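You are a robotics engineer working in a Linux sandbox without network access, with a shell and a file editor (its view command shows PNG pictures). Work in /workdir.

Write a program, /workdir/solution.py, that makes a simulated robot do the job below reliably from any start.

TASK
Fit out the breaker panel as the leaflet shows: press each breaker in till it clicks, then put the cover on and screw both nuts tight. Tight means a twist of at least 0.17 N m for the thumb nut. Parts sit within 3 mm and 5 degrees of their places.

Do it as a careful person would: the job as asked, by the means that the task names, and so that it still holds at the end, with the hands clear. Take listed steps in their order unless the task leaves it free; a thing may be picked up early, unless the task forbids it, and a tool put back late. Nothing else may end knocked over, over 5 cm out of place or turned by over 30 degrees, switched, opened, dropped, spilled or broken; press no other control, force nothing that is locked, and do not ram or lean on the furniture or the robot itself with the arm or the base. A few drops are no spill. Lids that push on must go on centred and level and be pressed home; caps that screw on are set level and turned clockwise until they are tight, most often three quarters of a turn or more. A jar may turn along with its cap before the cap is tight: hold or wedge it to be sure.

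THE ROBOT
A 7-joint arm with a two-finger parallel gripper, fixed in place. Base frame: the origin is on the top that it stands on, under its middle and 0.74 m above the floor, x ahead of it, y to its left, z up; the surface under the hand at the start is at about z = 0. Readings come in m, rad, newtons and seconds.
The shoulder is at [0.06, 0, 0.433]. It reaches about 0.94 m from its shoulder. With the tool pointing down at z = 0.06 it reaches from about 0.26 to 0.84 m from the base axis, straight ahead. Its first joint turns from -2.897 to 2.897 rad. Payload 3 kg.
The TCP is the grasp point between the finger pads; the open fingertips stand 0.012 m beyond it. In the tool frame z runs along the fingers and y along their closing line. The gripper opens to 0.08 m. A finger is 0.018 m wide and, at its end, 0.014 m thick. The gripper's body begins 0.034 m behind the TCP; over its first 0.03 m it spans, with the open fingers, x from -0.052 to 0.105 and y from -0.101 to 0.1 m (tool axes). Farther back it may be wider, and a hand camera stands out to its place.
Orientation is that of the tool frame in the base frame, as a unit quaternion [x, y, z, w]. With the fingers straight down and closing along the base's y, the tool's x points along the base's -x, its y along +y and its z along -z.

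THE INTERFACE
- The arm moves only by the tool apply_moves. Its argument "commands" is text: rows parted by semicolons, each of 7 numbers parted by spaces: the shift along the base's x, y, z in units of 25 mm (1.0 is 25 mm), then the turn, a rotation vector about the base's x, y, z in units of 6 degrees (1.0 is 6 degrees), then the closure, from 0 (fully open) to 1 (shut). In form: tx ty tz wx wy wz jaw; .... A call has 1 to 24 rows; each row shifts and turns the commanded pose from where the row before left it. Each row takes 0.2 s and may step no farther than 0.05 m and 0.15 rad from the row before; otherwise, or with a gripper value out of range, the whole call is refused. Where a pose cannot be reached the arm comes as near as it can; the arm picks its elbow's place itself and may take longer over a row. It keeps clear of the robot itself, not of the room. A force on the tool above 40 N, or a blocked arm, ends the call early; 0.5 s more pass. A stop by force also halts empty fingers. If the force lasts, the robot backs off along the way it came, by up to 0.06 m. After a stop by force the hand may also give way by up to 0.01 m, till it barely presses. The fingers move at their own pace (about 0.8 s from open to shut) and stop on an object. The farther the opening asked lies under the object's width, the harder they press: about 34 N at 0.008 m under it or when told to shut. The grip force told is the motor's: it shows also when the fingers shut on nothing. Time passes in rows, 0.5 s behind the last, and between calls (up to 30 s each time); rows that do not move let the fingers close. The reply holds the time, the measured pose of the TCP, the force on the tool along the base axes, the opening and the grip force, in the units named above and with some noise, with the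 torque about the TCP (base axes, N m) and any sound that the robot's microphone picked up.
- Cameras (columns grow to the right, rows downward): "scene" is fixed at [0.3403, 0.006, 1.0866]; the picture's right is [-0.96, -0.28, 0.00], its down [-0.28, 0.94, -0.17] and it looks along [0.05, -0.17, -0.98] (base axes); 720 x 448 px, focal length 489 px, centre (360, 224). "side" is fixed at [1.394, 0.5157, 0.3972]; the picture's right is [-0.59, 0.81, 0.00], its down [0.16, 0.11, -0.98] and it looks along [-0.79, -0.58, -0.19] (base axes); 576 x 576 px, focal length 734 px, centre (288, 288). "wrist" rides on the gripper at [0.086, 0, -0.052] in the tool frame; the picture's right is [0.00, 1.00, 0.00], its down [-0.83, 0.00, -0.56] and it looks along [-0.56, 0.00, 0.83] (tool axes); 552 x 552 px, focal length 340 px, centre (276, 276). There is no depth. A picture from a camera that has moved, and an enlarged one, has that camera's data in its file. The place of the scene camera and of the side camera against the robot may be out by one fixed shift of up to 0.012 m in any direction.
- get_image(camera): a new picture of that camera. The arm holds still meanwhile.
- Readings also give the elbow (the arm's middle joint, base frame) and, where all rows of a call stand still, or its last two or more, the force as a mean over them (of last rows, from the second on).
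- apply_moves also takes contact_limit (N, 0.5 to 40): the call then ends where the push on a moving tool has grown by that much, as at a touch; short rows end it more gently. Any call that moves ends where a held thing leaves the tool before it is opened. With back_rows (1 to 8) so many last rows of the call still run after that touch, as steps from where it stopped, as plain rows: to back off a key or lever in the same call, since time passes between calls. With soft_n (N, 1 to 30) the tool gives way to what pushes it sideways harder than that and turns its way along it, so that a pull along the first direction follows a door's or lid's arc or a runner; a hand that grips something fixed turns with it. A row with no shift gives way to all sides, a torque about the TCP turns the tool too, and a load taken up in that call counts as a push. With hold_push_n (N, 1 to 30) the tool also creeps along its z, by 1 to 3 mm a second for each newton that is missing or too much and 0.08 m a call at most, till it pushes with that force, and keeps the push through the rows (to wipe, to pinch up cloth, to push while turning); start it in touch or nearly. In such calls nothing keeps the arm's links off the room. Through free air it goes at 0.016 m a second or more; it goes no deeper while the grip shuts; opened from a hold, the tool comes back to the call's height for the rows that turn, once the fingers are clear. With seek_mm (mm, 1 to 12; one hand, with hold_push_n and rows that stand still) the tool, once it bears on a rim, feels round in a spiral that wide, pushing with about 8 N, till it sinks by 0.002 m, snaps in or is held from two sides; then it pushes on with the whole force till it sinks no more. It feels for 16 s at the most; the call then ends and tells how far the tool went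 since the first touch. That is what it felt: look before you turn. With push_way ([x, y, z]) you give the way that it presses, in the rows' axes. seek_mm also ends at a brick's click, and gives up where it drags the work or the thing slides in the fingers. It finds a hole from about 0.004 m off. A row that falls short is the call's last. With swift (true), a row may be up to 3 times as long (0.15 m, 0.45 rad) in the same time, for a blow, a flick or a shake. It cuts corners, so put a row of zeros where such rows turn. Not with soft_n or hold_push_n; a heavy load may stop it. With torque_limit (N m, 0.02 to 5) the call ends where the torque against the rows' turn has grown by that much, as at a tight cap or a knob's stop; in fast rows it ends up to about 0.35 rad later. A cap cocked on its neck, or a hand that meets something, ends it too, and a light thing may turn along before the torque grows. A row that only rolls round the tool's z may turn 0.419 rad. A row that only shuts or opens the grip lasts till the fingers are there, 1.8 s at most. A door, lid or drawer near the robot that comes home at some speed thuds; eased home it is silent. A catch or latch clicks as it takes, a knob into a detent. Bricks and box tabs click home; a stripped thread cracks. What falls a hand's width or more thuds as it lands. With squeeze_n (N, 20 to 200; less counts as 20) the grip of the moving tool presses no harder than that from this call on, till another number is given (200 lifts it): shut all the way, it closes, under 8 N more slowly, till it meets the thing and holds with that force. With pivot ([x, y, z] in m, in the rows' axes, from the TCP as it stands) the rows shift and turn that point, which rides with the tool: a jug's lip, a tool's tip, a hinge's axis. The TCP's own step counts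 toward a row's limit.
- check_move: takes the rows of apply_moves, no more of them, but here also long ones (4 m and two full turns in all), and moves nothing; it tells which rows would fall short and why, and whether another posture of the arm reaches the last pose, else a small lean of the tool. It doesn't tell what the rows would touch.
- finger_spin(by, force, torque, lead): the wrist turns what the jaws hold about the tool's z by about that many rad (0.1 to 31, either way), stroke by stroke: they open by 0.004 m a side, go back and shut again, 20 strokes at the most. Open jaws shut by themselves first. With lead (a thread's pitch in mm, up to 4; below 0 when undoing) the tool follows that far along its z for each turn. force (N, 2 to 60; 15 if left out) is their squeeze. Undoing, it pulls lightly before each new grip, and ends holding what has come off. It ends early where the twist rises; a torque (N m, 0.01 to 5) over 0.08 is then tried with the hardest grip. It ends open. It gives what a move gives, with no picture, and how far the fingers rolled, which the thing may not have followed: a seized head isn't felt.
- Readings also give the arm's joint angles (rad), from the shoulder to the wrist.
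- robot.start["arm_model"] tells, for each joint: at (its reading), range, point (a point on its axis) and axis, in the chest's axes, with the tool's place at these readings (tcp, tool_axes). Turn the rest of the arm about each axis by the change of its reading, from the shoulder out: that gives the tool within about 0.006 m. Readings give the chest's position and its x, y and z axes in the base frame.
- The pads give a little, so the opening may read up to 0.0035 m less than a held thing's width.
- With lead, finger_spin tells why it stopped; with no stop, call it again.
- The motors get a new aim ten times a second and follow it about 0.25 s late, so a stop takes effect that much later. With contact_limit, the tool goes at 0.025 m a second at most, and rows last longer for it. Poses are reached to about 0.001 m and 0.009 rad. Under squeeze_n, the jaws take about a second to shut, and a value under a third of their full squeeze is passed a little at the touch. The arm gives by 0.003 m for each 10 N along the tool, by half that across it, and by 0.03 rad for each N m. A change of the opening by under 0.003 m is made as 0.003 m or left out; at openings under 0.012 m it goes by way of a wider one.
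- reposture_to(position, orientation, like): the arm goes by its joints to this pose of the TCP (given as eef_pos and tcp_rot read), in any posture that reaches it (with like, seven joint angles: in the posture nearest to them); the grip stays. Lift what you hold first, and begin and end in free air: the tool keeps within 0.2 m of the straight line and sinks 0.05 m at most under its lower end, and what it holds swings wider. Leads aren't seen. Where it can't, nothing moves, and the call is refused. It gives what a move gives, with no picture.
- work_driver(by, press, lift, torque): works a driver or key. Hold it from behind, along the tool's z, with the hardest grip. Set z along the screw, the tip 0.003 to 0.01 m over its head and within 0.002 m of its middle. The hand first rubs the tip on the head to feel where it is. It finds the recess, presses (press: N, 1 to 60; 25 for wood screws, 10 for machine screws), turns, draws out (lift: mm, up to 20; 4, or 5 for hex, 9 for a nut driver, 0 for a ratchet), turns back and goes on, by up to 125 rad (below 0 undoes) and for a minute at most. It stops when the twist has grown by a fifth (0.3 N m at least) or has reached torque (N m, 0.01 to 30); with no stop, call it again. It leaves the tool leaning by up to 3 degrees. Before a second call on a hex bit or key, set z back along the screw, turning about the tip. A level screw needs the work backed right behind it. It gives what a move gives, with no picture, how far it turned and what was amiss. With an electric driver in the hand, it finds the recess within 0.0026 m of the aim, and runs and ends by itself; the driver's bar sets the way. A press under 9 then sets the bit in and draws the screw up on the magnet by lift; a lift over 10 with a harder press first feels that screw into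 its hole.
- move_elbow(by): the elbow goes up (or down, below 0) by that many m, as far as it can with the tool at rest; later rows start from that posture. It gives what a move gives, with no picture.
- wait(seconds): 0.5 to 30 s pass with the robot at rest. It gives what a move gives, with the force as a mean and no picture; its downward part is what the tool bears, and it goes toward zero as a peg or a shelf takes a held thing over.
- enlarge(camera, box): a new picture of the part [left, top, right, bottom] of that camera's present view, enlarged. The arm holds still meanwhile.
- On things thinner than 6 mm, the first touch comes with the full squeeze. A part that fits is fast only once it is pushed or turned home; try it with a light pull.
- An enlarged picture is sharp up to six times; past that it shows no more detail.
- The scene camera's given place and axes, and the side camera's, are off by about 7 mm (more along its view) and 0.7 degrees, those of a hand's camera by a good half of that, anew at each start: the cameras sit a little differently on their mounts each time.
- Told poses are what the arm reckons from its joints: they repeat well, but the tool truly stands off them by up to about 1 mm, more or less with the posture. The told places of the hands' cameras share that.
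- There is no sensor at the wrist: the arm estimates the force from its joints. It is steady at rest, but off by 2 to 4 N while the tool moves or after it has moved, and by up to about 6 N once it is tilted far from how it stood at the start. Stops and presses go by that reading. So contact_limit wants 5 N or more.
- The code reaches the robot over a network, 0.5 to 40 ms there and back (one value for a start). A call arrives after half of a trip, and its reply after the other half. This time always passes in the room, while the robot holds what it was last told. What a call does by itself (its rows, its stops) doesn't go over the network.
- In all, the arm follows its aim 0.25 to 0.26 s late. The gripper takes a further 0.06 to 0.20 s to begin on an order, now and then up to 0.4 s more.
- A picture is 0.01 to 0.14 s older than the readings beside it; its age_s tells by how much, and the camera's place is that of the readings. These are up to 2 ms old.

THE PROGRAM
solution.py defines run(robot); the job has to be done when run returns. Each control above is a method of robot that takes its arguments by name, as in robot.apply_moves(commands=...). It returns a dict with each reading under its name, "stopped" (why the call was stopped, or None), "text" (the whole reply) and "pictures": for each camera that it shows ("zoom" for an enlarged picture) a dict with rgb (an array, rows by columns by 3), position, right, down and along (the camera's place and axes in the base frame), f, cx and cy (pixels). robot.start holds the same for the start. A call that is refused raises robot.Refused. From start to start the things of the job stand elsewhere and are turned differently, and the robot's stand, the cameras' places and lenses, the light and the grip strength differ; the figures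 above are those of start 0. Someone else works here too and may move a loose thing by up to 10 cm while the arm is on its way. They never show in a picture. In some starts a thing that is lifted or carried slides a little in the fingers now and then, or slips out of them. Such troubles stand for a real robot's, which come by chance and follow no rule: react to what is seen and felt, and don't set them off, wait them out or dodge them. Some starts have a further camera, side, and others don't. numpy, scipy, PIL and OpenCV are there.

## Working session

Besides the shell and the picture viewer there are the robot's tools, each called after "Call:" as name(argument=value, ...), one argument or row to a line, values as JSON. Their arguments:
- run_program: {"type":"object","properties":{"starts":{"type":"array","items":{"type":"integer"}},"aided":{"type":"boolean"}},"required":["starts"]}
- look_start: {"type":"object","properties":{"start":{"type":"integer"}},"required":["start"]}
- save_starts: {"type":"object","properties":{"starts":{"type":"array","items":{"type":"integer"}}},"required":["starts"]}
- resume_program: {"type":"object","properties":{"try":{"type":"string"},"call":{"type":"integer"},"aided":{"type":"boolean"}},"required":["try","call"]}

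Start 0 reads:
time: 0.0
eef_pos: [0.12, -0.4208, 0.2875]
tcp_rot: [0.0, 1.0, 0.0, 0.0]
ft_force: [0.0, 0.0, 0.0]
moment: [0.0, 0.0, 0.0]
finger_gap: 0.08
gripper_force: 0.0
joint angles: [-1.426, -0.119, -0.003, 2.632, 0.0, 0.63, -1.429]
elbow: [0.066, -0.0439, 0.7569]
chest position: [0.0001, -0.0, 0.4329]
chest axes: [[1.0, 0.0, 0.0], [0.0, 1.0, 0.0], [0.0, 0.0, 1.0]]
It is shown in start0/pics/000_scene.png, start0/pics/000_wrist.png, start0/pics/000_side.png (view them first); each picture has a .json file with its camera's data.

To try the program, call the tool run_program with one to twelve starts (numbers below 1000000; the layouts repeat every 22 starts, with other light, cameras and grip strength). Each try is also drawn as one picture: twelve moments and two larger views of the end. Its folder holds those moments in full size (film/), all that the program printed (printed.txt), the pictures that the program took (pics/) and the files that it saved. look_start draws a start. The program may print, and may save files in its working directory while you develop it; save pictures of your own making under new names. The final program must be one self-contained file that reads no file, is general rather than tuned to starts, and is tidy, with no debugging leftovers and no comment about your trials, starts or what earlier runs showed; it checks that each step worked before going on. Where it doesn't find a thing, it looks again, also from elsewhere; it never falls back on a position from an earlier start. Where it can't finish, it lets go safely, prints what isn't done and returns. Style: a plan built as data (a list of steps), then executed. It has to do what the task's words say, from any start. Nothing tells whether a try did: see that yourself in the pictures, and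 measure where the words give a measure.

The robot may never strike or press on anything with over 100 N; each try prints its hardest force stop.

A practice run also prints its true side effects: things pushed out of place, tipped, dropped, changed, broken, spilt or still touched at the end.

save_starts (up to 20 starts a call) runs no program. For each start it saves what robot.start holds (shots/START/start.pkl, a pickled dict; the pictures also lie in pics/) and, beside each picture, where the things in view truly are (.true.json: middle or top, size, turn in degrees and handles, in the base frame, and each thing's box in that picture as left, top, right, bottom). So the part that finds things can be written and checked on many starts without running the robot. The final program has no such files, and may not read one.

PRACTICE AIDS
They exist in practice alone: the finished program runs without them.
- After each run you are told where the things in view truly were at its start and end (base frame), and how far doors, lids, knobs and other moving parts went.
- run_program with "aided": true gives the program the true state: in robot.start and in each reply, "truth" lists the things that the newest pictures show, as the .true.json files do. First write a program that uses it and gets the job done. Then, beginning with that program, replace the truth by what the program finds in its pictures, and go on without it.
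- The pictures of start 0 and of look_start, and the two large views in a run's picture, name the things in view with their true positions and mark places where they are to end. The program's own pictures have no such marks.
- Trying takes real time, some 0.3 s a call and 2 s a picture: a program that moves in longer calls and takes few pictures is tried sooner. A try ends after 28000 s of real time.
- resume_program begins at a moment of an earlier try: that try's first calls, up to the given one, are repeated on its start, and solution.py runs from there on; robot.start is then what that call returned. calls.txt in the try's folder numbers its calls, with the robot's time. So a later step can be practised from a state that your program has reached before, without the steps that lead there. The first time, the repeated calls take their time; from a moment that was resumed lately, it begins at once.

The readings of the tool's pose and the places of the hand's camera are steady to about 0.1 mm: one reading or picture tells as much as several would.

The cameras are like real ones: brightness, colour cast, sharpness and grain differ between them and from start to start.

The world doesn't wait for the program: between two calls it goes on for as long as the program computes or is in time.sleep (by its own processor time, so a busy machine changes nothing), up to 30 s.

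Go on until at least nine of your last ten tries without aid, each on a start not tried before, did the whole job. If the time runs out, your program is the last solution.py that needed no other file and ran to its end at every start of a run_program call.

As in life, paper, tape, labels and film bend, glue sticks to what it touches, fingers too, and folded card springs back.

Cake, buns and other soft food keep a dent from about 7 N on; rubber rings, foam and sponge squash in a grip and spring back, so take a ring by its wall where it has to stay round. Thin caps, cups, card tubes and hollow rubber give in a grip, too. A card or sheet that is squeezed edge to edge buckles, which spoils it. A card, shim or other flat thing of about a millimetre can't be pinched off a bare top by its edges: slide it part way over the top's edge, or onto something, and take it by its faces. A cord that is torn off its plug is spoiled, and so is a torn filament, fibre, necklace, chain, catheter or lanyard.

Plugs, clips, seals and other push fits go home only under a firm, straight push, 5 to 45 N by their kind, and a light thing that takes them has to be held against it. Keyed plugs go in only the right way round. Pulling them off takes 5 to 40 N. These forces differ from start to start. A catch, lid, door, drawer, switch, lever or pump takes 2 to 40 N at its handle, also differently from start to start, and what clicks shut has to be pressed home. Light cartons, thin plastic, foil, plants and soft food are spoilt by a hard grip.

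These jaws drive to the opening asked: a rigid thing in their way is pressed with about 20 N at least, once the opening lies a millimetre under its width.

```bash
cd /workdir; ls -laR . | head -50; cat start0/pics/*.json; nproc; free -g; python3 -V; python3 -c "import cv2, scipy, numpy; print(cv2.__version__, scipy.__version__, numpy.__version__)"; pip list 2>/dev/null
```

```text
.:
total 16
drwxr-xr-x  4 agent agent 4096 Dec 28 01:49 .
drwxr-xr-x 22 root  root  4096 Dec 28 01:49 ..
drwxr-xr-x  2 agent agent 4096 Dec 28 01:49 pics
drwxr-xr-x  3 agent agent 4096 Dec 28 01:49 start0

./pics:
total 8
drwxr-xr-x 2 agent agent 4096 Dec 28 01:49 .
drwxr-xr-x 4 agent agent 4096 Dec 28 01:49 ..

./start0:
total 12
drwxr-xr-x 3 agent agent 4096 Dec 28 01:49 .
drwxr-xr-x 4 agent agent 4096 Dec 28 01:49 ..
drwxr-xr-x 2 agent agent 4096 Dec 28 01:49 pics

./start0/pics:
total 1412
drwxr-xr-x 2 agent agent   4096 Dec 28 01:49 .
drwxr-xr-x 3 agent agent   4096 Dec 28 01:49 ..
-rw-r--r-- 1 agent agent    197 Jan  1  1970 000_scene.json
-rw-r--r-- 1 agent agent 520766 Jan  1  1970 000_scene.png
-rw-r--r-- 1 agent agent    195 Jan  1  1970 000_side.json
-rw-r--r-- 1 agent agent 438990 Jan  1  1970 000_side.png
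-rw-r--r-- 1 agent agent    196 Jan  1  1970 000_wrist.json
-rw-r--r-- 1 agent agent 457281 Jan  1  1970 000_wrist.png
{"position": [0.3403, 0.006, 1.0866], "right": [-0.9597, -0.2812, 0.0], "down": [-0.2769, 0.9448, -0.175], "along": [0.0492, -0.1679, -0.9846], "f": 488.8, "cx": 360.0, "cy": 224.0, "age_s": 0.022}{"position": [1.394, 0.5157, 0.3972], "right": [-0.5906, 0.807, 0.0], "down": [0.1559, 0.1141, -0.9812], "along": [-0.7918, -0.5794, -0.1932], "f": 733.6, "cx": 288.0, "cy": 288.0, "age_s": 0.02}{"position": [0.0322, -0.4213, 0.3397], "right": [-0.0008, 1.0, 0.0004], "down": [0.8255, 0.0004, 0.5644], "along": [0.5644, 0.0007, -0.8255], "f": 340.4, "cx": 276.0, "cy": 276.0, "age_s": 0.031}2
               total        used        free      shared  buff/cache   available
Mem:               3           0           3           0           0           3
Swap:              0           0           0
Python 3.13.15
4.12.0 1.16.1 2.3.5
```

View /workdir/start0/pics/000_scene.png

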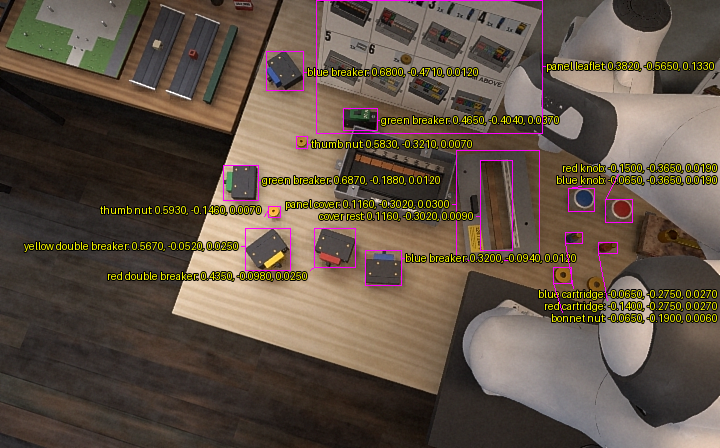

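View /workdir/start0/pics/000_wrist.png

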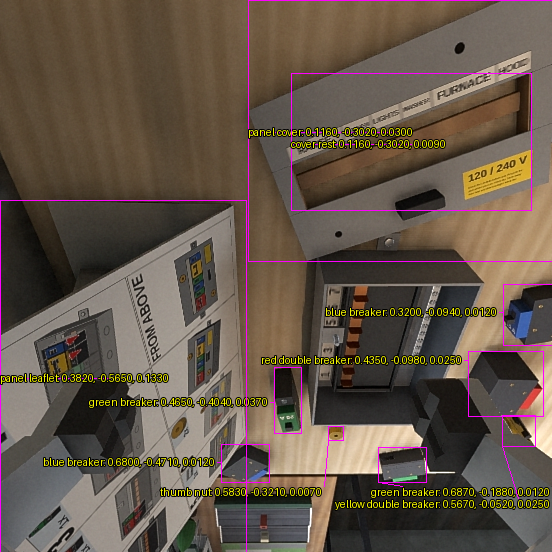

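View /workdir/start0/pics/000_side.png

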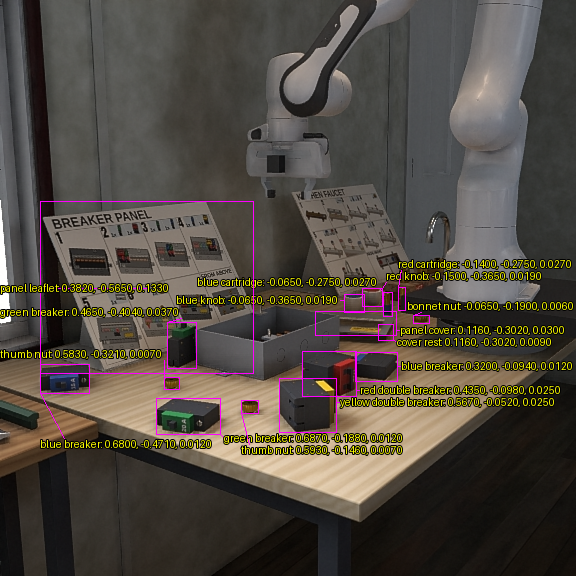

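Call:
save_starts(
  starts=[0,1,2,3,4,5,6,7,8,9,10,11,12,13,14,15,16,17,18,19],
)

```text
shots/0: start.pkl, pics/000_scene.true.json, pics/000_wrist.true.json, pics/000_side.true.json
shots/1: start.pkl, pics/000_scene.true.json, pics/000_wrist.true.json, pics/000_side.true.json
shots/2: start.pkl, pics/000_scene.true.json, pics/000_wrist.true.json, pics/000_side.true.json
shots/3: start.pkl, pics/000_scene.true.json, pics/000_wrist.true.json, pics/000_side.true.json
shots/4: start.pkl, pics/000_scene.true.json, pics/000_wrist.true.json, pics/000_side.true.json
shots/5: start.pkl, pics/000_scene.true.json, pics/000_wrist.true.json, pics/000_side.true.json
shots/6: start.pkl, pics/000_scene.true.json, pics/000_wrist.true.json, pics/000_side.true.json
shots/7: start.pkl, pics/000_scene.true.json, pics/000_wrist.true.json, pics/000_side.true.json
shots/8: start.pkl, pics/000_scene.true.json, pics/000_wrist.true.json, pics/000_side.true.json
shots/9: start.pkl, pics/000_scene.true.json, pics/000_wrist.true.json, pics/000_side.true.json
shots/10: start.pkl, pics/000_scene.true.json, pics/000_wrist.true.json, pics/000_side.true.json
shots/11: start.pkl, pics/000_scene.true.json, pics/000_wrist.true.json, pics/000_side.true.json
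shots/12: start.pkl, pics/000_scene.true.json, pics/000_wrist.true.json, pics/000_side.true.json
shots/13: start.pkl, pics/000_scene.true.json, pics/000_wrist.true.json, pics/000_side.true.json
shots/14: start.pkl, pics/000_scene.true.json, pics/000_wrist.true.json, pics/000_side.true.json
shots/15: start.pkl, pics/000_scene.true.json, pics/000_wrist.true.json, pics/000_side.true.json
shots/16: start.pkl, pics/000_scene.true.json, pics/000_wrist.true.json, pics/000_side.true.json
shots/17: start.pkl, pics/000_scene.true.json, pics/000_wrist.true.json, pics/000_side.true.json
shots/18: start.pkl, pics/000_scene.true.json, pics/000_wrist.true.json, pics/000_side.true.json
shots/19: start.pkl, pics/000_scene.true.json, pics/000_wrist.true.json, pics/000_side.true.json
```

Call:
save_starts(
  starts=[20,21],
)

```text
shots/20: start.pkl, pics/000_scene.true.json, pics/000_wrist.true.json, pics/000_side.true.json
shots/21: start.pkl, pics/000_scene.true.json, pics/000_wrist.true.json, pics/000_side.true.json
```

```bash
cd /workdir; ls shots/0 shots/0/pics; cat shots/0/pics/000_scene.true.json; echo; python3 -c "
import pickle
d=pickle.load(open('shots/0/start.pkl','rb'))
for k,v in d.items():
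    if k=='pictures':
        for c,p in v.items(): print(c,{a:(b if a!='rgb' else b.shape) for a,b in p.items()})
    else: print(k,':',v)
"
```

```text
shots/0:
pics
start.pkl

shots/0/pics:
000_scene.json
000_scene.png
000_scene.true.json
000_side.json
000_side.png
000_side.true.json
000_wrist.json
000_wrist.png
000_wrist.true.json
{"time_s": 0.0, "things": [{"name": "panel cover", "centre": [0.116, -0.302, 0.03], "size": [0.242, 0.16, 0.024], "yaw": 111.0, "tilt": 0, "foot_top_z": [0.018, 0.042], "box": [456, 150, 539, 260]}, {"name": "red double breaker", "centre": [0.435, -0.098, 0.025], "size": [0.05, 0.076, 0.074], "yaw": 114.0, "tilt": 90, "foot_top_z": [0.0, 0.05], "box": [314, 228, 355, 267]}, {"name": "green breaker", "centre": [0.465, -0.404, 0.037], "size": [0.025, 0.076, 0.074], "yaw": -79.0, "tilt": 0, "foot_top_z": [0.0, 0.074], "box": [343, 108, 377, 130]}, {"name": "blue breaker", "centre": [0.68, -0.471, 0.012], "size": [0.025, 0.076, 0.074], "yaw": 77.0, "tilt": 90, "foot_top_z": [0.0, 0.025], "box": [266, 51, 303, 90]}, {"name": "green breaker", "centre": [0.687, -0.188, 0.012], "size": [0.025, 0.076, 0.074], "yaw": 42.0, "tilt": 90, "foot_top_z": [0.0, 0.025], "box": [223, 165, 258, 200]}, {"name": "yellow double breaker", "centre": [0.567, -0.052, 0.025], "size": [0.05, 0.076, 0.074], "yaw": 170.0, "tilt": 90, "foot_top_z": [0.0, 0.05], "box": [245, 228, 290, 270]}, {"name": "blue breaker", "centre": [0.32, -0.094, 0.012], "size": [0.025, 0.076, 0.074], "yaw": -50.0, "tilt": 90, "foot_top_z": [0.0, 0.025], "box": [365, 250, 401, 285]}, {"name": "thumb nut", "centre": [0.583, -0.321, 0.007], "size": [0.025, 0.025, 0.014], "yaw": 131.0, "tilt": 0, "foot_top_z": [0.0, 0.014], "box": [296, 136, 307, 148]}, {"name": "thumb nut", "centre": [0.593, -0.146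, 0.007], "size": [0.025, 0.025, 0.014], "yaw": 66.0, "tilt": 0, "foot_top_z": [0.0, 0.014], "box": [268, 206, 280, 217]}, {"name": "cover rest", "centre": [0.116, -0.302, 0.009], "size": [0.11, 0.236, 0.018], "yaw": -159.0, "tilt": 0, "foot_top_z": [0.0, 0.018], "box": [480, 160, 512, 250]}, {"name": "blue knob", "centre": [-0.065, -0.365, 0.019], "size": [0.047, 0.047, 0.037], "yaw": 0.0, "tilt": 0, "foot_top_z": [0.0, 0.037], "box": [568, 188, 594, 211]}, {"name": "blue cartridge", "centre": [-0.065, -0.275, 0.027], "size": [0.026, 0.02, 0.054], "yaw": -110.0, "tilt": 0, "foot_top_z": [0.0, 0.054], "box": [565, 232, 582, 243]}, {"name": "panel leaflet", "centre": [0.382, -0.565, 0.133], "size": [0.42, 0.193, 0.265], "yaw": 179.0, "tilt": 0, "foot_top_z": [0.0, 0.265], "box": [316, 0, 542, 133]}, {"name": "red knob", "centre": [-0.15, -0.365, 0.019], "size": [0.047, 0.047, 0.037], "yaw": 0.0, "tilt": 0, "foot_top_z": [0.0, 0.037], "box": [605, 199, 632, 222]}, {"name": "red cartridge", "centre": [-0.14, -0.275, 0.027], "size": [0.026, 0.02, 0.054], "yaw": -160.0, "tilt": 0, "foot_top_z": [0.0, 0.054], "box": [598, 242, 617, 253]}, {"name": "bonnet nut", "centre": [-0.065, -0.19, 0.006], "size": [0.035, 0.035, 0.012], "yaw": 0.0, "tilt": 0, "foot_top_z": [0.0, 0.012], "box": [553, 267, 571, 283]}]}
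stopped : None
text : time: 0.0
eef_pos: [0.12, -0.4208, 0.2875]
tcp_rot: [0.0, 1.0, 0.0, 0.0]
ft_force: [0.0, 0.0, 0.0]
moment: [0.0, 0.0, 0.0]
finger_gap: 0.08
gripper_force: 0.0
joint angles: [-1.426, -0.119, -0.003, 2.632, 0.0, 0.63, -1.429]
elbow: [0.066, -0.0439, 0.7569]
chest position: [0.0001, -0.0, 0.4329]
chest axes: [[1.0, 0.0, 0.0], [0.0, 1.0, 0.0], [0.0, 0.0, 1.0]]
time : 0.0
eef_pos : [0.12, -0.4208, 0.2875]
tcp_rot : [0.0, 1.0, 0.0, 0.0]
ft_force : [0.0, 0.0, 0.0]
moment : [0.0, 0.0, 0.0]
finger_gap : 0.08
gripper_force : 0.0
joint angles : [-1.426, -0.119, -0.003, 2.632, 0.0, 0.63, -1.429]
elbow : [0.066, -0.0439, 0.7569]
chest position : [0.0001, -0.0, 0.4329]
chest axes : [[1.0, 0.0, 0.0], [0.0, 1.0, 0.0], [0.0, 0.0, 1.0]]
scene {'position': array([0.3403, 0.006 , 1.0866]), 'right': array([-0.9597, -0.2812,  0.    ]), 'down': array([-0.2769,  0.9448, -0.175 ]), 'along': array([ 0.0492, -0.1679, -0.9846]), 'f': 488.8, 'cx': 360.0, 'cy': 224.0, 'age_s': 0.022, 'rgb': (448, 720, 3)}
wrist {'position': array([ 0.0322, -0.4213,  0.3397]), 'right': array([-8.e-04,  1.e+00,  4.e-04]), 'down': array([8.255e-01, 4.000e-04, 5.644e-01]), 'along': array([ 5.644e-01,  7.000e-04, -8.255e-01]), 'f': 340.4, 'cx': 276.0, 'cy': 276.0, 'age_s': 0.031, 'rgb': (552, 552, 3)}
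side {'position': array([1.394 , 0.5157, 0.3972]), 'right': array([-0.5906,  0.807 ,  0.    ]), 'down': array([ 0.1559,  0.1141, -0.9812]), 'along': array([-0.7918, -0.5794, -0.1932]), 'f': 733.6, 'cx': 288.0, 'cy': 288.0, 'age_s': 0.02, 'rgb': (576, 576, 3)}
arm_model : {'at': [-1.42558, -0.11833, -0.00367, 2.63108, -0.0007, 0.62954, -1.42873], 'range': [[-2.86234, 2.86234], [-1.72788, 1.72788], [-2.86234, 2.86234], [0.10472, 3.03687], [-2.86234, 2.86234], [-0.57596, 3.12414], [-3.64774, 2.07694]], 'point': [[0.06, 0.0, 0.0], [0.06, 0.0, 0.0], [0.0546, 0.0369, 0.3138], [0.0662, -0.0442, 0.3236], [0.1076, -0.3338, 0.0616], [0.1076, -0.3338, 0.0616], [0.12, -0.4209, -0.0455]], 'axis': [[0.0, 0.0, 1.0], [0.9895, 0.1447, 0.0], [-0.0171, 0.1169, 0.993], [0.99, 0.1411, 0.0004], [0.0834, -0.5823, -0.8087], [0.9899, 0.1417, 0.0], [-0.0001, 0.0006, -1.0]], 'slides': [False, False, False, False, False, False, False], 'tcp': [0.12, -0.4208, -0.1455], 'tool_axes': [[-1.0, -0.0002, 0.0001], [-0.0002, 1.0, 0.0006], [-0.0001, 0.0006, -1.0]]}
```

```bash
cd /workdir; python3 -c "
import pickle,json
for s in range(22):
    d=pickle.load(open(f'shots/{s}/start.pkl','rb'))
    print('==',s,d['eef_pos'],d['tcp_rot'],d['chest position'],list(d['pictures']), d['pictures']['scene']['position'], d['pictures']['scene']['f'],d['pictures']['wrist']['f'])
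    th={}
    for c in d['pictures']:
        for t in json.load(open(f'shots/{s}/pics/000_{c}.true.json'))['things']:
            th.setdefault((t['name'],tuple(t['centre'])),t)
    for t in sorted(th.values(),key=lambda t:t['name']):
        if any(w in t['name'] for w in ['breaker','panel','thumb','cover']): print('  ',t['name'],t['centre'],t['size'],t['yaw'],t['tilt'], {k:v for k,v in t.items() if k not in ('name','centre','size','yaw','tilt','box','foot_top_z')} or '')
"
```

```text
== 0 [0.12, -0.4208, 0.2875] [0.0, 1.0, 0.0, 0.0] [0.0001, -0.0, 0.4329] ['scene', 'wrist', 'side'] [0.3403 0.006  1.0866] 488.8 340.4
   blue breaker [0.68, -0.471, 0.012] [0.025, 0.076, 0.074] 77.0 90 
   blue breaker [0.32, -0.094, 0.012] [0.025, 0.076, 0.074] -50.0 90 
   cover rest [0.116, -0.302, 0.009] [0.11, 0.236, 0.018] -159.0 0 
   green breaker [0.465, -0.404, 0.037] [0.025, 0.076, 0.074] -79.0 0 
   green breaker [0.687, -0.188, 0.012] [0.025, 0.076, 0.074] 42.0 90 
   panel cover [0.116, -0.302, 0.03] [0.242, 0.16, 0.024] 111.0 0 
   panel leaflet [0.382, -0.565, 0.133] [0.42, 0.193, 0.265] 179.0 0 
   red double breaker [0.435, -0.098, 0.025] [0.05, 0.076, 0.074] 114.0 90 
   thumb nut [0.583, -0.321, 0.007] [0.025, 0.025, 0.014] 131.0 0 
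   thumb nut [0.593, -0.146, 0.007] [0.025, 0.025, 0.014] 66.0 0 
   yellow double breaker [0.567, -0.052, 0.025] [0.05, 0.076, 0.074] 170.0 90 
== 1 [0.3953, 0.2813, 0.2768] [0.0, 1.0, 0.0, 0.0] [-0.0001, 0.0001, 0.4329] ['scene', 'wrist', 'side'] [0.5576 0.5727 0.9894] 421.5 340.4
   blue breaker [0.455, 0.379, 0.012] [0.025, 0.076, 0.074] 126.0 90 
   blue breaker [0.644, 0.524, 0.012] [0.025, 0.076, 0.074] 65.0 90 
   cover rest [0.379, 0.111, 0.009] [0.11, 0.236, 0.018] -153.0 0 
   green breaker [0.74, 0.162, 0.012] [0.025, 0.076, 0.074] -41.0 90 
   green breaker [0.531, 0.291, 0.037] [0.025, 0.076, 0.074] -67.0 0 
   panel cover [0.379, 0.111, 0.03] [0.242, 0.16, 0.024] 117.0 0 
   red double breaker [0.811, 0.402, 0.025] [0.05, 0.076, 0.074] 83.0 90 
   thumb nut [0.67, 0.302, 0.007] [0.025, 0.025, 0.014] -161.0 0 
   thumb nut [0.629, 0.388, 0.007] [0.025, 0.025, 0.014] -148.0 0 
   yellow double breaker [0.736, 0.327, 0.025] [0.05, 0.076, 0.074] -126.0 90 
== 2 [0.2906, -0.3071, 0.3755] [0.0, 1.0, 0.0, 0.0] [0.0001, 0.0001, 0.433] ['scene', 'wrist', 'side'] [0.3881 0.2051 1.097 ] 443.3 340.4
   blue breaker [0.645, -0.053, 0.012] [0.025, 0.076, 0.074] -165.0 90 
   blue breaker [0.361, 0.029, 0.012] [0.025, 0.076, 0.074] -62.0 90 
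   cover rest [0.037, -0.271, 0.009] [0.11, 0.236, 0.018] -176.0 0 
   green breaker [0.534, -0.036, 0.012] [0.025, 0.076, 0.074] 59.0 90 
   green breaker [0.617, -0.392, 0.012] [0.025, 0.076, 0.074] -137.0 90 
   panel cover [0.037, -0.271, 0.03] [0.242, 0.16, 0.024] 94.0 0 
   panel leaflet [0.32, -0.514, 0.133] [0.42, 0.193, 0.265] 180.0 0 
   red double breaker [0.614, -0.152, 0.025] [0.05, 0.076, 0.074] 23.0 90 
   thumb nut [0.551, -0.227, 0.007] [0.025, 0.025, 0.014] 175.0 0 
   thumb nut [0.453, -0.196, 0.007] [0.025, 0.025, 0.014] 45.0 0 
   yellow double breaker [0.508, -0.333, 0.025] [0.05, 0.076, 0.074] -121.0 90 
== 3 [0.533, 0.0759, 0.2701] [0.0, 1.0, 0.0, 0.0] [-0.0001, -0.0001, 0.433] ['scene', 'wrist', 'side'] [0.4908 0.0148 1.1195] 615.4 340.4
   blue breaker [0.616, -0.19, 0.012] [0.025, 0.076, 0.074] -173.0 90 
   blue breaker [0.491, -0.283, 0.012] [0.025, 0.076, 0.074] 43.0 90 
   green breaker [0.392, -0.018, 0.012] [0.025, 0.076, 0.074] 20.0 90 
   green breaker [0.442, -0.131, 0.012] [0.025, 0.076, 0.074] 87.0 90 
   panel cover [0.049, -0.298, 0.03] [0.242, 0.16, 0.024] 113.0 0 
   red double breaker [0.617, -0.34, 0.025] [0.05, 0.076, 0.074] -9.0 90 
   thumb nut [0.564, -0.045, 0.007] [0.025, 0.025, 0.014] 28.0 0 
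   thumb nut [0.507, -0.381, 0.007] [0.025, 0.025, 0.014] -104.0 0 
   yellow double breaker [0.239, -0.096, 0.025] [0.05, 0.076, 0.074] -64.0 90 
== 4 [0.4639, 0.1408, 0.3025] [0.001, 1.0, 0.0, -0.001] [0.0, 0.0, 0.4329] ['scene', 'wrist', 'side'] [0.4216 0.505  1.0535] 446.2 340.4
   blue breaker [0.437, 0.403, 0.012] [0.025, 0.076, 0.074] -126.0 90 
   blue breaker [0.847, 0.301, 0.012] [0.025, 0.076, 0.074] 67.0 90 
   cover rest [0.258, 0.062, 0.009] [0.11, 0.236, 0.018] -127.0 0 
   green breaker [0.757, 0.254, 0.012] [0.025, 0.076, 0.074] -114.0 90 
   green breaker [0.598, 0.511, 0.012] [0.025, 0.076, 0.074] 66.0 90 
   panel cover [0.258, 0.062, 0.03] [0.242, 0.16, 0.024] 143.0 0 
   panel leaflet [0.608, -0.043, 0.133] [0.42, 0.193, 0.265] -146.0 0 
   red double breaker [0.69, 0.363, 0.025] [0.05, 0.076, 0.074] -23.0 90 
   thumb nut [0.526, 0.578, 0.007] [0.025, 0.025, 0.014] -24.0 0 
   thumb nut [0.404, 0.294, 0.007] [0.025, 0.025, 0.014] 153.0 0 
   yellow double breaker [0.555, 0.377, 0.025] [0.05, 0.076, 0.074] -109.0 90 
== 5 [0.4256, 0.2327, 0.3545] [0.0, 1.0, 0.0, -0.001] [-0.0, 0.0, 0.4329] ['scene', 'wrist', 'side'] [0.4951 0.5663 1.0257] 417.3 340.4
   blue breaker [0.831, 0.276, 0.012] [0.025, 0.076, 0.074] 136.0 90 
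   blue breaker [0.635, 0.433, 0.012] [0.025, 0.076, 0.074] 165.0 90 
   cover rest [0.313, 0.008, 0.009] [0.11, 0.236, 0.018] -131.0 0 
   green breaker [0.422, 0.161, 0.037] [0.025, 0.076, 0.074] -34.0 0 
   green breaker [0.496, 0.487, 0.012] [0.025, 0.076, 0.074] 66.0 90 
   panel cover [0.313, 0.008, 0.03] [0.242, 0.16, 0.024] 139.0 0 
   red double breaker [0.712, 0.347, 0.025] [0.05, 0.076, 0.074] -64.0 90 
   thumb nut [0.487, 0.312, 0.007] [0.025, 0.025, 0.014] -88.0 0 
   thumb nut [0.668, 0.108, 0.007] [0.025, 0.025, 0.014] 69.0 0 
   yellow double breaker [0.593, 0.287, 0.025] [0.05, 0.076, 0.074] 21.0 90 
== 6 [0.451, 0.1425, 0.2993] [0.0, 1.0, 0.0, 0.001] [0.0, -0.0001, 0.4331] ['scene', 'wrist', 'side'] [0.498  0.5381 1.0239] 497.4 340.4
   blue breaker [0.66, 0.208, 0.037] [0.025, 0.076, 0.074] 169.0 0 
   blue breaker [0.446, 0.362, 0.012] [0.025, 0.076, 0.074] -117.0 90 
   cover rest [0.321, 0.024, 0.009] [0.11, 0.236, 0.018] -158.0 0 
   green breaker [0.852, 0.23, 0.012] [0.025, 0.076, 0.074] -74.0 90 
   green breaker [0.64, 0.385, 0.012] [0.025, 0.076, 0.074] 178.0 90 
   panel cover [0.321, 0.024, 0.03] [0.242, 0.16, 0.024] 112.0 0 
   panel leaflet [0.731, -0.066, 0.133] [0.42, 0.193, 0.265] -135.0 0 
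   red double breaker [0.73, 0.313, 0.025] [0.05, 0.076, 0.074] 61.0 90 
   thumb nut [0.393, 0.275, 0.007] [0.025, 0.025, 0.014] 19.0 0 
   thumb nut [0.409, 0.2, 0.007] [0.025, 0.025, 0.014] 7.0 0 
   yellow double breaker [0.721, 0.16, 0.025] [0.05, 0.076, 0.074] 135.0 90 
== 7 [0.4824, 0.0503, 0.2745] [0.0, 1.0, 0.0, 0.0] [0.0001, 0.0, 0.433] ['scene', 'wrist', 'side'] [0.7487 0.0423 1.0406] 543.2 340.4
   blue breaker [0.697, -0.145, 0.012] [0.025, 0.076, 0.074] 68.0 90 
   blue breaker [0.731, -0.355, 0.012] [0.025, 0.076, 0.074] -174.0 90 
   green breaker [0.396, -0.046, 0.012] [0.025, 0.076, 0.074] 117.0 90 
   green breaker [0.502, -0.021, 0.012] [0.025, 0.076, 0.074] 108.0 90 
   panel cover [0.194, -0.267, 0.03] [0.242, 0.16, 0.024] 96.0 0 
   red double breaker [0.644, -0.015, 0.025] [0.05, 0.076, 0.074] 3.0 90 
   thumb nut [0.583, -0.174, 0.007] [0.025, 0.025, 0.014] 80.0 0 
   thumb nut [0.595, -0.238, 0.007] [0.025, 0.025, 0.014] 141.0 0 
   yellow double breaker [0.623, -0.344, 0.025] [0.05, 0.076, 0.074] 22.0 90 
== 8 [0.4624, 0.2221, 0.2884] [0.0, 1.0, 0.0, 0.0] [-0.0001, 0.0001, 0.4329] ['scene', 'wrist', 'side'] [0.3889 0.5137 1.3654] 615.4 340.4
   blue breaker [0.616, 0.283, 0.012] [0.025, 0.076, 0.074] -150.0 90 
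   blue breaker [0.825, 0.264, 0.012] [0.025, 0.076, 0.074] -24.0 90 
   cover rest [0.285, -0.013, 0.009] [0.11, 0.236, 0.018] -135.0 0 
   green breaker [0.706, 0.141, 0.012] [0.025, 0.076, 0.074] -97.0 90 
   green breaker [0.631, 0.453, 0.012] [0.025, 0.076, 0.074] 176.0 90 
   panel cover [0.285, -0.013, 0.03] [0.242, 0.16, 0.024] 135.0 0 
   panel leaflet [0.777, -0.029, 0.133] [0.42, 0.193, 0.265] -134.0 0 
   red double breaker [0.749, 0.341, 0.037] [0.05, 0.076, 0.074] -134.0 0 
   thumb nut [0.544, -0.037, 0.007] [0.025, 0.025, 0.014] -30.0 0 
   thumb nut [0.718, 0.268, 0.007] [0.025, 0.025, 0.014] 36.0 0 
   yellow double breaker [0.506, 0.384, 0.025] [0.05, 0.076, 0.074] 141.0 90 
== 9 [0.303, 0.3343, 0.3649] [0.0, 1.0, -0.001, 0.0] [0.0, 0.0, 0.433] ['scene', 'wrist', 'side'] [0.2752 0.533  1.0273] 500.6 340.4
   blue breaker [0.151, 0.422, 0.012] [0.025, 0.076, 0.074] -38.0 90 
   blue breaker [0.245, 0.643, 0.012] [0.025, 0.076, 0.074] 67.0 90 
   cover rest [0.238, 0.244, 0.009] [0.11, 0.236, 0.018] -95.0 0 
   green breaker [0.401, 0.51, 0.037] [0.025, 0.076, 0.074] 156.0 0 
   green breaker [0.149, 0.761, 0.012] [0.025, 0.076, 0.074] 102.0 90 
   panel cover [0.238, 0.244, 0.03] [0.242, 0.16, 0.024] 175.0 0 
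   panel leaflet [0.552, 0.372, 0.133] [0.42, 0.193, 0.265] -87.0 0 
   red double breaker [0.442, 0.666, 0.025] [0.05, 0.076, 0.074] 135.0 90 
   thumb nut [0.332, 0.654, 0.007] [0.025, 0.025, 0.014] 48.0 0 
   thumb nut [0.065, 0.381, 0.007] [0.025, 0.025, 0.014] 109.0 0 
   yellow double breaker [0.087, 0.536, 0.025] [0.05, 0.076, 0.074] -42.0 90 
== 10 [0.1939, 0.375, 0.3198] [0.0, 1.0, 0.0, 0.0] [0.0, 0.0002, 0.4329] ['scene', 'wrist', 'side'] [0.1915 0.3081 1.0607] 556.5 340.4
   blue breaker [0.777, 0.271, 0.012] [0.025, 0.076, 0.074] -166.0 90 
   blue breaker [0.705, 0.194, 0.012] [0.025, 0.076, 0.074] -108.0 90 
   green breaker [0.484, 0.401, 0.012] [0.025, 0.076, 0.074] -175.0 90 
   green breaker [0.6, 0.457, 0.012] [0.025, 0.076, 0.074] 147.0 90 
   panel cover [0.299, -0.055, 0.03] [0.242, 0.16, 0.024] 132.0 0 
   red double breaker [0.69, 0.399, 0.025] [0.05, 0.076, 0.074] 161.0 90 
   thumb nut [0.54, 0.329, 0.007] [0.025, 0.025, 0.014] 119.0 0 
   thumb nut [0.507, -0.073, 0.007] [0.025, 0.025, 0.014] -104.0 0 
   yellow double breaker [0.343, 0.154, 0.025] [0.05, 0.076, 0.074] 98.0 90 
== 11 [0.3333, 0.4299, 0.3613] [-0.001, 1.0, 0.0, 0.0] [0.0001, 0.0, 0.433] ['scene', 'wrist', 'side'] [-0.1293  0.312   1.0112] 615.4 340.4
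   blue breaker [0.042, 0.528, 0.012] [0.025, 0.076, 0.074] 9.0 90 
   blue breaker [0.26, 0.479, 0.012] [0.025, 0.076, 0.074] 11.0 90 
   green breaker [0.378, 0.508, 0.012] [0.025, 0.076, 0.074] -135.0 90 
   green breaker [0.199, 0.596, 0.012] [0.025, 0.076, 0.074] 13.0 90 
   panel cover [0.26, -0.024, 0.03] [0.242, 0.16, 0.024] -175.0 0 
   panel leaflet [0.556, 0.241, 0.133] [0.42, 0.193, 0.265] -92.0 0 
   red double breaker [0.146, 0.436, 0.025] [0.05, 0.076, 0.074] -87.0 90 
   thumb nut [0.394, 0.409, 0.007] [0.025, 0.025, 0.014] 180.0 0 
   thumb nut [0.409, 0.117, 0.007] [0.025, 0.025, 0.014] 77.0 0 
   yellow double breaker [0.119, 0.308, 0.025] [0.05, 0.076, 0.074] 31.0 90 
== 12 [0.4533, 0.2364, 0.3041] [0.001, 1.0, 0.0, 0.001] [0.0002, 0.0, 0.433] ['scene', 'wrist', 'side'] [-0.2203  0.5252  1.0433] 461.2 340.4
   blue breaker [0.173, 0.591, 0.012] [0.025, 0.076, 0.074] 163.0 90 
   blue breaker [0.079, 0.471, 0.012] [0.025, 0.076, 0.074] -56.0 90 
   cover rest [0.305, 0.212, 0.009] [0.11, 0.236, 0.018] -76.0 0 
   green breaker [0.381, 0.624, 0.012] [0.025, 0.076, 0.074] -82.0 90 
   green breaker [0.046, 0.621, 0.012] [0.025, 0.076, 0.074] 124.0 90 
   panel cover [0.305, 0.212, 0.03] [0.242, 0.16, 0.024] -166.0 0 
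   panel leaflet [0.566, 0.45, 0.133] [0.42, 0.193, 0.265] -91.0 0 
   red double breaker [0.401, 0.744, 0.025] [0.05, 0.076, 0.074] -129.0 90 
   thumb nut [0.256, 0.658, 0.007] [0.025, 0.025, 0.014] -104.0 0 
   thumb nut [0.163, 0.423, 0.007] [0.025, 0.025, 0.014] 173.0 0 
   yellow double breaker [0.096, 0.333, 0.025] [0.05, 0.076, 0.074] 72.0 90 
== 13 [0.5134, -0.0183, 0.3162] [0.001, 1.0, 0.0, 0.0] [0.0, -0.0001, 0.433] ['scene', 'wrist', 'side'] [-0.0179 -0.2906  1.0341] 412.7 340.4
   blue breaker [0.347, -0.411, 0.012] [0.025, 0.076, 0.074] 111.0 90 
   blue breaker [0.446, -0.411, 0.012] [0.025, 0.076, 0.074] -94.0 90 
   green breaker [0.647, -0.257, 0.012] [0.025, 0.076, 0.074] -138.0 90 
   green breaker [0.564, -0.137, 0.012] [0.025, 0.076, 0.074] -9.0 90 
   panel cover [0.061, -0.282, 0.03] [0.242, 0.16, 0.024] 112.0 0 
   red double breaker [0.527, -0.283, 0.025] [0.05, 0.076, 0.074] -136.0 90 
   thumb nut [0.273, -0.115, 0.007] [0.025, 0.025, 0.014] 134.0 0 
   thumb nut [0.242, -0.422, 0.007] [0.025, 0.025, 0.014] -122.0 0 
   yellow double breaker [0.402, -0.05, 0.025] [0.05, 0.076, 0.074] -164.0 90 
== 14 [0.2555, -0.4232, 0.2791] [-0.001, 1.0, 0.0, 0.0] [-0.0001, -0.0, 0.4329] ['scene', 'wrist', 'side'] [ 0.6035 -0.1085  1.0018] 475.1 340.4
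   blue breaker [0.482, -0.224, 0.037] [0.025, 0.076, 0.074] -179.0 0 
   blue breaker [0.627, -0.43, 0.012] [0.025, 0.076, 0.074] 26.0 90 
   cover rest [0.076, -0.274, 0.009] [0.11, 0.236, 0.018] -178.0 0 
   green breaker [0.59, -0.296, 0.012] [0.025, 0.076, 0.074] 62.0 90 
   green breaker [0.676, -0.297, 0.012] [0.025, 0.076, 0.074] -149.0 90 
   panel cover [0.076, -0.274, 0.03] [0.242, 0.16, 0.024] 92.0 0 
   panel leaflet [0.312, -0.567, 0.133] [0.42, 0.193, 0.265] -179.0 0 
   red double breaker [0.648, -0.15, 0.025] [0.05, 0.076, 0.074] 130.0 90 
   thumb nut [0.507, -0.347, 0.007] [0.025, 0.025, 0.014] -109.0 0 
   thumb nut [0.366, -0.429, 0.007] [0.025, 0.025, 0.014] -51.0 0 
   yellow double breaker [0.275, -0.117, 0.025] [0.05, 0.076, 0.074] -92.0 90 
== 15 [0.2074, -0.4542, 0.3255] [0.0, 1.0, 0.0, 0.0] [-0.0, -0.0001, 0.433] ['scene', 'wrist', 'side'] [0.286  0.115  1.0355] 541.1 340.4
   blue breaker [0.361, -0.417, 0.012] [0.025, 0.076, 0.074] 41.0 90 
   blue breaker [0.46, -0.098, 0.012] [0.025, 0.076, 0.074] 123.0 90 
   cover rest [0.1, -0.266, 0.009] [0.11, 0.236, 0.018] -175.0 0 
   green breaker [0.557, -0.254, 0.012] [0.025, 0.076, 0.074] -128.0 90 
   green breaker [0.574, -0.393, 0.012] [0.025, 0.076, 0.074] -21.0 90 
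   panel cover [0.1, -0.266, 0.03] [0.242, 0.16, 0.024] 95.0 0 
   panel leaflet [0.37, -0.564, 0.133] [0.42, 0.193, 0.265] 180.0 0 
   red double breaker [0.683, -0.302, 0.025] [0.05, 0.076, 0.074] -66.0 90 
   thumb nut [0.247, -0.087, 0.007] [0.025, 0.025, 0.014] 157.0 0 
   thumb nut [0.352, -0.166, 0.007] [0.025, 0.025, 0.014] 150.0 0 
   yellow double breaker [0.577, -0.114, 0.025] [0.05, 0.076, 0.074] -34.0 90 
== 16 [0.3525, -0.3334, 0.3055] [0.001, 1.0, 0.0, 0.0] [0.0001, 0.0002, 0.4331] ['scene', 'wrist', 'side'] [0.5399 0.0851 1.0672] 427.2 340.4
   blue breaker [0.792, -0.203, 0.012] [0.025, 0.076, 0.074] 138.0 90 
   blue breaker [0.554, -0.095, 0.012] [0.025, 0.076, 0.074] 127.0 90 
   cover rest [0.271, -0.157, 0.009] [0.11, 0.236, 0.018] 146.0 0 
   green breaker [0.802, -0.353, 0.012] [0.025, 0.076, 0.074] 177.0 90 
   green breaker [0.559, 0.011, 0.012] [0.025, 0.076, 0.074] 168.0 90 
   panel cover [0.271, -0.157, 0.03] [0.242, 0.16, 0.024] 56.0 0 
   panel leaflet [0.509, -0.509, 0.133] [0.42, 0.193, 0.265] -178.0 0 
   red double breaker [0.699, -0.014, 0.025] [0.05, 0.076, 0.074] -158.0 90 
   thumb nut [0.698, -0.23, 0.007] [0.025, 0.025, 0.014] -43.0 0 
   thumb nut [0.583, -0.368, 0.007] [0.025, 0.025, 0.014] 12.0 0 
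   yellow double breaker [0.811, -0.083, 0.025] [0.05, 0.076, 0.074] 76.0 90 
== 17 [0.3875, 0.3527, 0.3409] [0.0, 1.0, 0.0, 0.0] [-0.0001, 0.0001, 0.4331] ['scene', 'wrist', 'side'] [0.5549 0.6012 1.0508] 369.7 340.4
   blue breaker [0.508, 0.469, 0.012] [0.025, 0.076, 0.074] -88.0 90 
   blue breaker [0.589, 0.583, 0.012] [0.025, 0.076, 0.074] 161.0 90 
   green breaker [0.69, 0.469, 0.012] [0.025, 0.076, 0.074] 14.0 90 
   green breaker [0.59, 0.396, 0.012] [0.025, 0.076, 0.074] 62.0 90 
   panel cover [0.329, 0.046, 0.03] [0.242, 0.16, 0.024] 122.0 0 
   red double breaker [0.78, 0.199, 0.025] [0.05, 0.076, 0.074] 178.0 90 
   thumb nut [0.49, 0.305, 0.007] [0.025, 0.025, 0.014] -155.0 0 
   thumb nut [0.405, 0.212, 0.007] [0.025, 0.025, 0.014] 93.0 0 
   yellow double breaker [0.752, 0.378, 0.025] [0.05, 0.076, 0.074] -156.0 90 
== 18 [0.4592, -0.0811, 0.3395] [0.0, 1.0, 0.0, 0.0] [-0.0, -0.0001, 0.4328] ['scene', 'wrist', 'side'] [ 0.1629 -0.2466  1.1115] 521.8 340.4
   blue breaker [0.545, -0.421, 0.012] [0.025, 0.076, 0.074] -127.0 90 
   blue breaker [0.332, -0.172, 0.037] [0.025, 0.076, 0.074] -73.0 0 
   green breaker [0.518, -0.142, 0.012] [0.025, 0.076, 0.074] -155.0 90 
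   green breaker [0.334, -0.005, 0.012] [0.025, 0.076, 0.074] 29.0 90 
   panel cover [0.02, -0.321, 0.03] [0.242, 0.16, 0.024] 95.0 0 
   red double breaker [0.551, -0.238, 0.025] [0.05, 0.076, 0.074] -57.0 90 
   thumb nut [0.407, -0.367, 0.007] [0.025, 0.025, 0.014] 11.0 0 
   thumb nut [0.261, -0.122, 0.007] [0.025, 0.025, 0.014] 174.0 0 
   yellow double breaker [0.436, -0.224, 0.025] [0.05, 0.076, 0.074] 130.0 90 
== 19 [0.4808, 0.2866, 0.3132] [0.0, 1.0, 0.0, 0.0] [0.0001, -0.0, 0.4329] ['scene', 'wrist', 'side'] [0.7101 0.2089 1.0195] 468.8 340.4
   blue breaker [0.644, 0.325, 0.012] [0.025, 0.076, 0.074] -29.0 90 
   blue breaker [0.689, 0.473, 0.012] [0.025, 0.076, 0.074] -163.0 90 
   cover rest [0.291, 0.027, 0.009] [0.11, 0.236, 0.018] -133.0 0 
   green breaker [0.714, 0.248, 0.012] [0.025, 0.076, 0.074] -118.0 90 
   green breaker [0.844, 0.299, 0.012] [0.025, 0.076, 0.074] -12.0 90 
   panel cover [0.291, 0.027, 0.03] [0.242, 0.16, 0.024] 137.0 0 
   panel leaflet [0.711, -0.02, 0.133] [0.42, 0.193, 0.265] -136.0 0 
   red double breaker [0.569, 0.564, 0.025] [0.05, 0.076, 0.074] 77.0 90 
   thumb nut [0.518, 0.4, 0.007] [0.025, 0.025, 0.014] 106.0 0 
   thumb nut [0.568, 0.067, 0.007] [0.025, 0.025, 0.014] -130.0 0 
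   yellow double breaker [0.411, 0.425, 0.025] [0.05, 0.076, 0.074] -162.0 90 
== 20 [0.371, -0.3652, 0.3351] [0.0, 1.0, 0.0, 0.0] [0.0001, -0.0, 0.4331] ['scene', 'wrist', 'side'] [0.3215 0.1445 1.1045] 472.0 340.4
   blue breaker [0.295, -0.188, 0.037] [0.025, 0.076, 0.074] -89.0 0 
   blue breaker [0.431, -0.129, 0.012] [0.025, 0.076, 0.074] -65.0 90 
   green breaker [0.523, -0.432, 0.012] [0.025, 0.076, 0.074] 24.0 90 
   green breaker [0.453, -0.008, 0.012] [0.025, 0.076, 0.074] 55.0 90 
   panel cover [0.023, -0.274, 0.03] [0.242, 0.16, 0.024] 94.0 0 
   panel leaflet [0.245, -0.56, 0.133] [0.42, 0.193, 0.265] 179.0 0 
   red double breaker [0.677, -0.408, 0.025] [0.05, 0.076, 0.074] -167.0 90 
   thumb nut [0.148, -0.205, 0.007] [0.025, 0.025, 0.014] -129.0 0 
   thumb nut [0.335, -0.13, 0.007] [0.025, 0.025, 0.014] -167.0 0 
   yellow double breaker [0.532, -0.271, 0.025] [0.05, 0.076, 0.074] -5.0 90 
== 21 [0.5176, 0.2122, 0.3267] [0.0, 1.0, 0.0, -0.001] [0.0002, -0.0001, 0.4331] ['scene', 'wrist', 'side'] [0.5497 0.3072 1.4648] 615.4 340.4
   blue breaker [0.654, 0.342, 0.012] [0.025, 0.076, 0.074] 109.0 90 
   blue breaker [0.827, 0.351, 0.037] [0.025, 0.076, 0.074] 128.0 0 
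   cover rest [0.328, -0.025, 0.009] [0.11, 0.236, 0.018] -147.0 0 
   green breaker [0.352, 0.316, 0.012] [0.025, 0.076, 0.074] 81.0 90 
   green breaker [0.773, 0.21, 0.012] [0.025, 0.076, 0.074] 114.0 90 
   panel cover [0.328, -0.025, 0.03] [0.242, 0.16, 0.024] 123.0 0 
   panel leaflet [0.626, -0.102, 0.133] [0.42, 0.193, 0.265] -131.0 0 
   red double breaker [0.537, 0.404, 0.025] [0.05, 0.076, 0.074] 49.0 90 
   thumb nut [0.672, 0.191, 0.007] [0.025, 0.025, 0.014] 66.0 0 
   thumb nut [0.449, 0.289, 0.007] [0.025, 0.025, 0.014] -21.0 0 
   yellow double breaker [0.395, 0.203, 0.025] [0.05, 0.076, 0.074] -119.0 90 
```

```bash
cd /workdir; mkdir -p v; python3 -c "
from PIL import Image
for k in range(4):
    im=Image.new('RGB',(1440,1344))
    for i in range(6):
        s=k*6+i
        if s>21: break
        im.paste(Image.open(f'shots/{s}/pics/000_scene.png'),((i%2)*720,(i//2)*448))
    im.save(f'v/scenes{k}.png')
"
```

```text
(no output)
```

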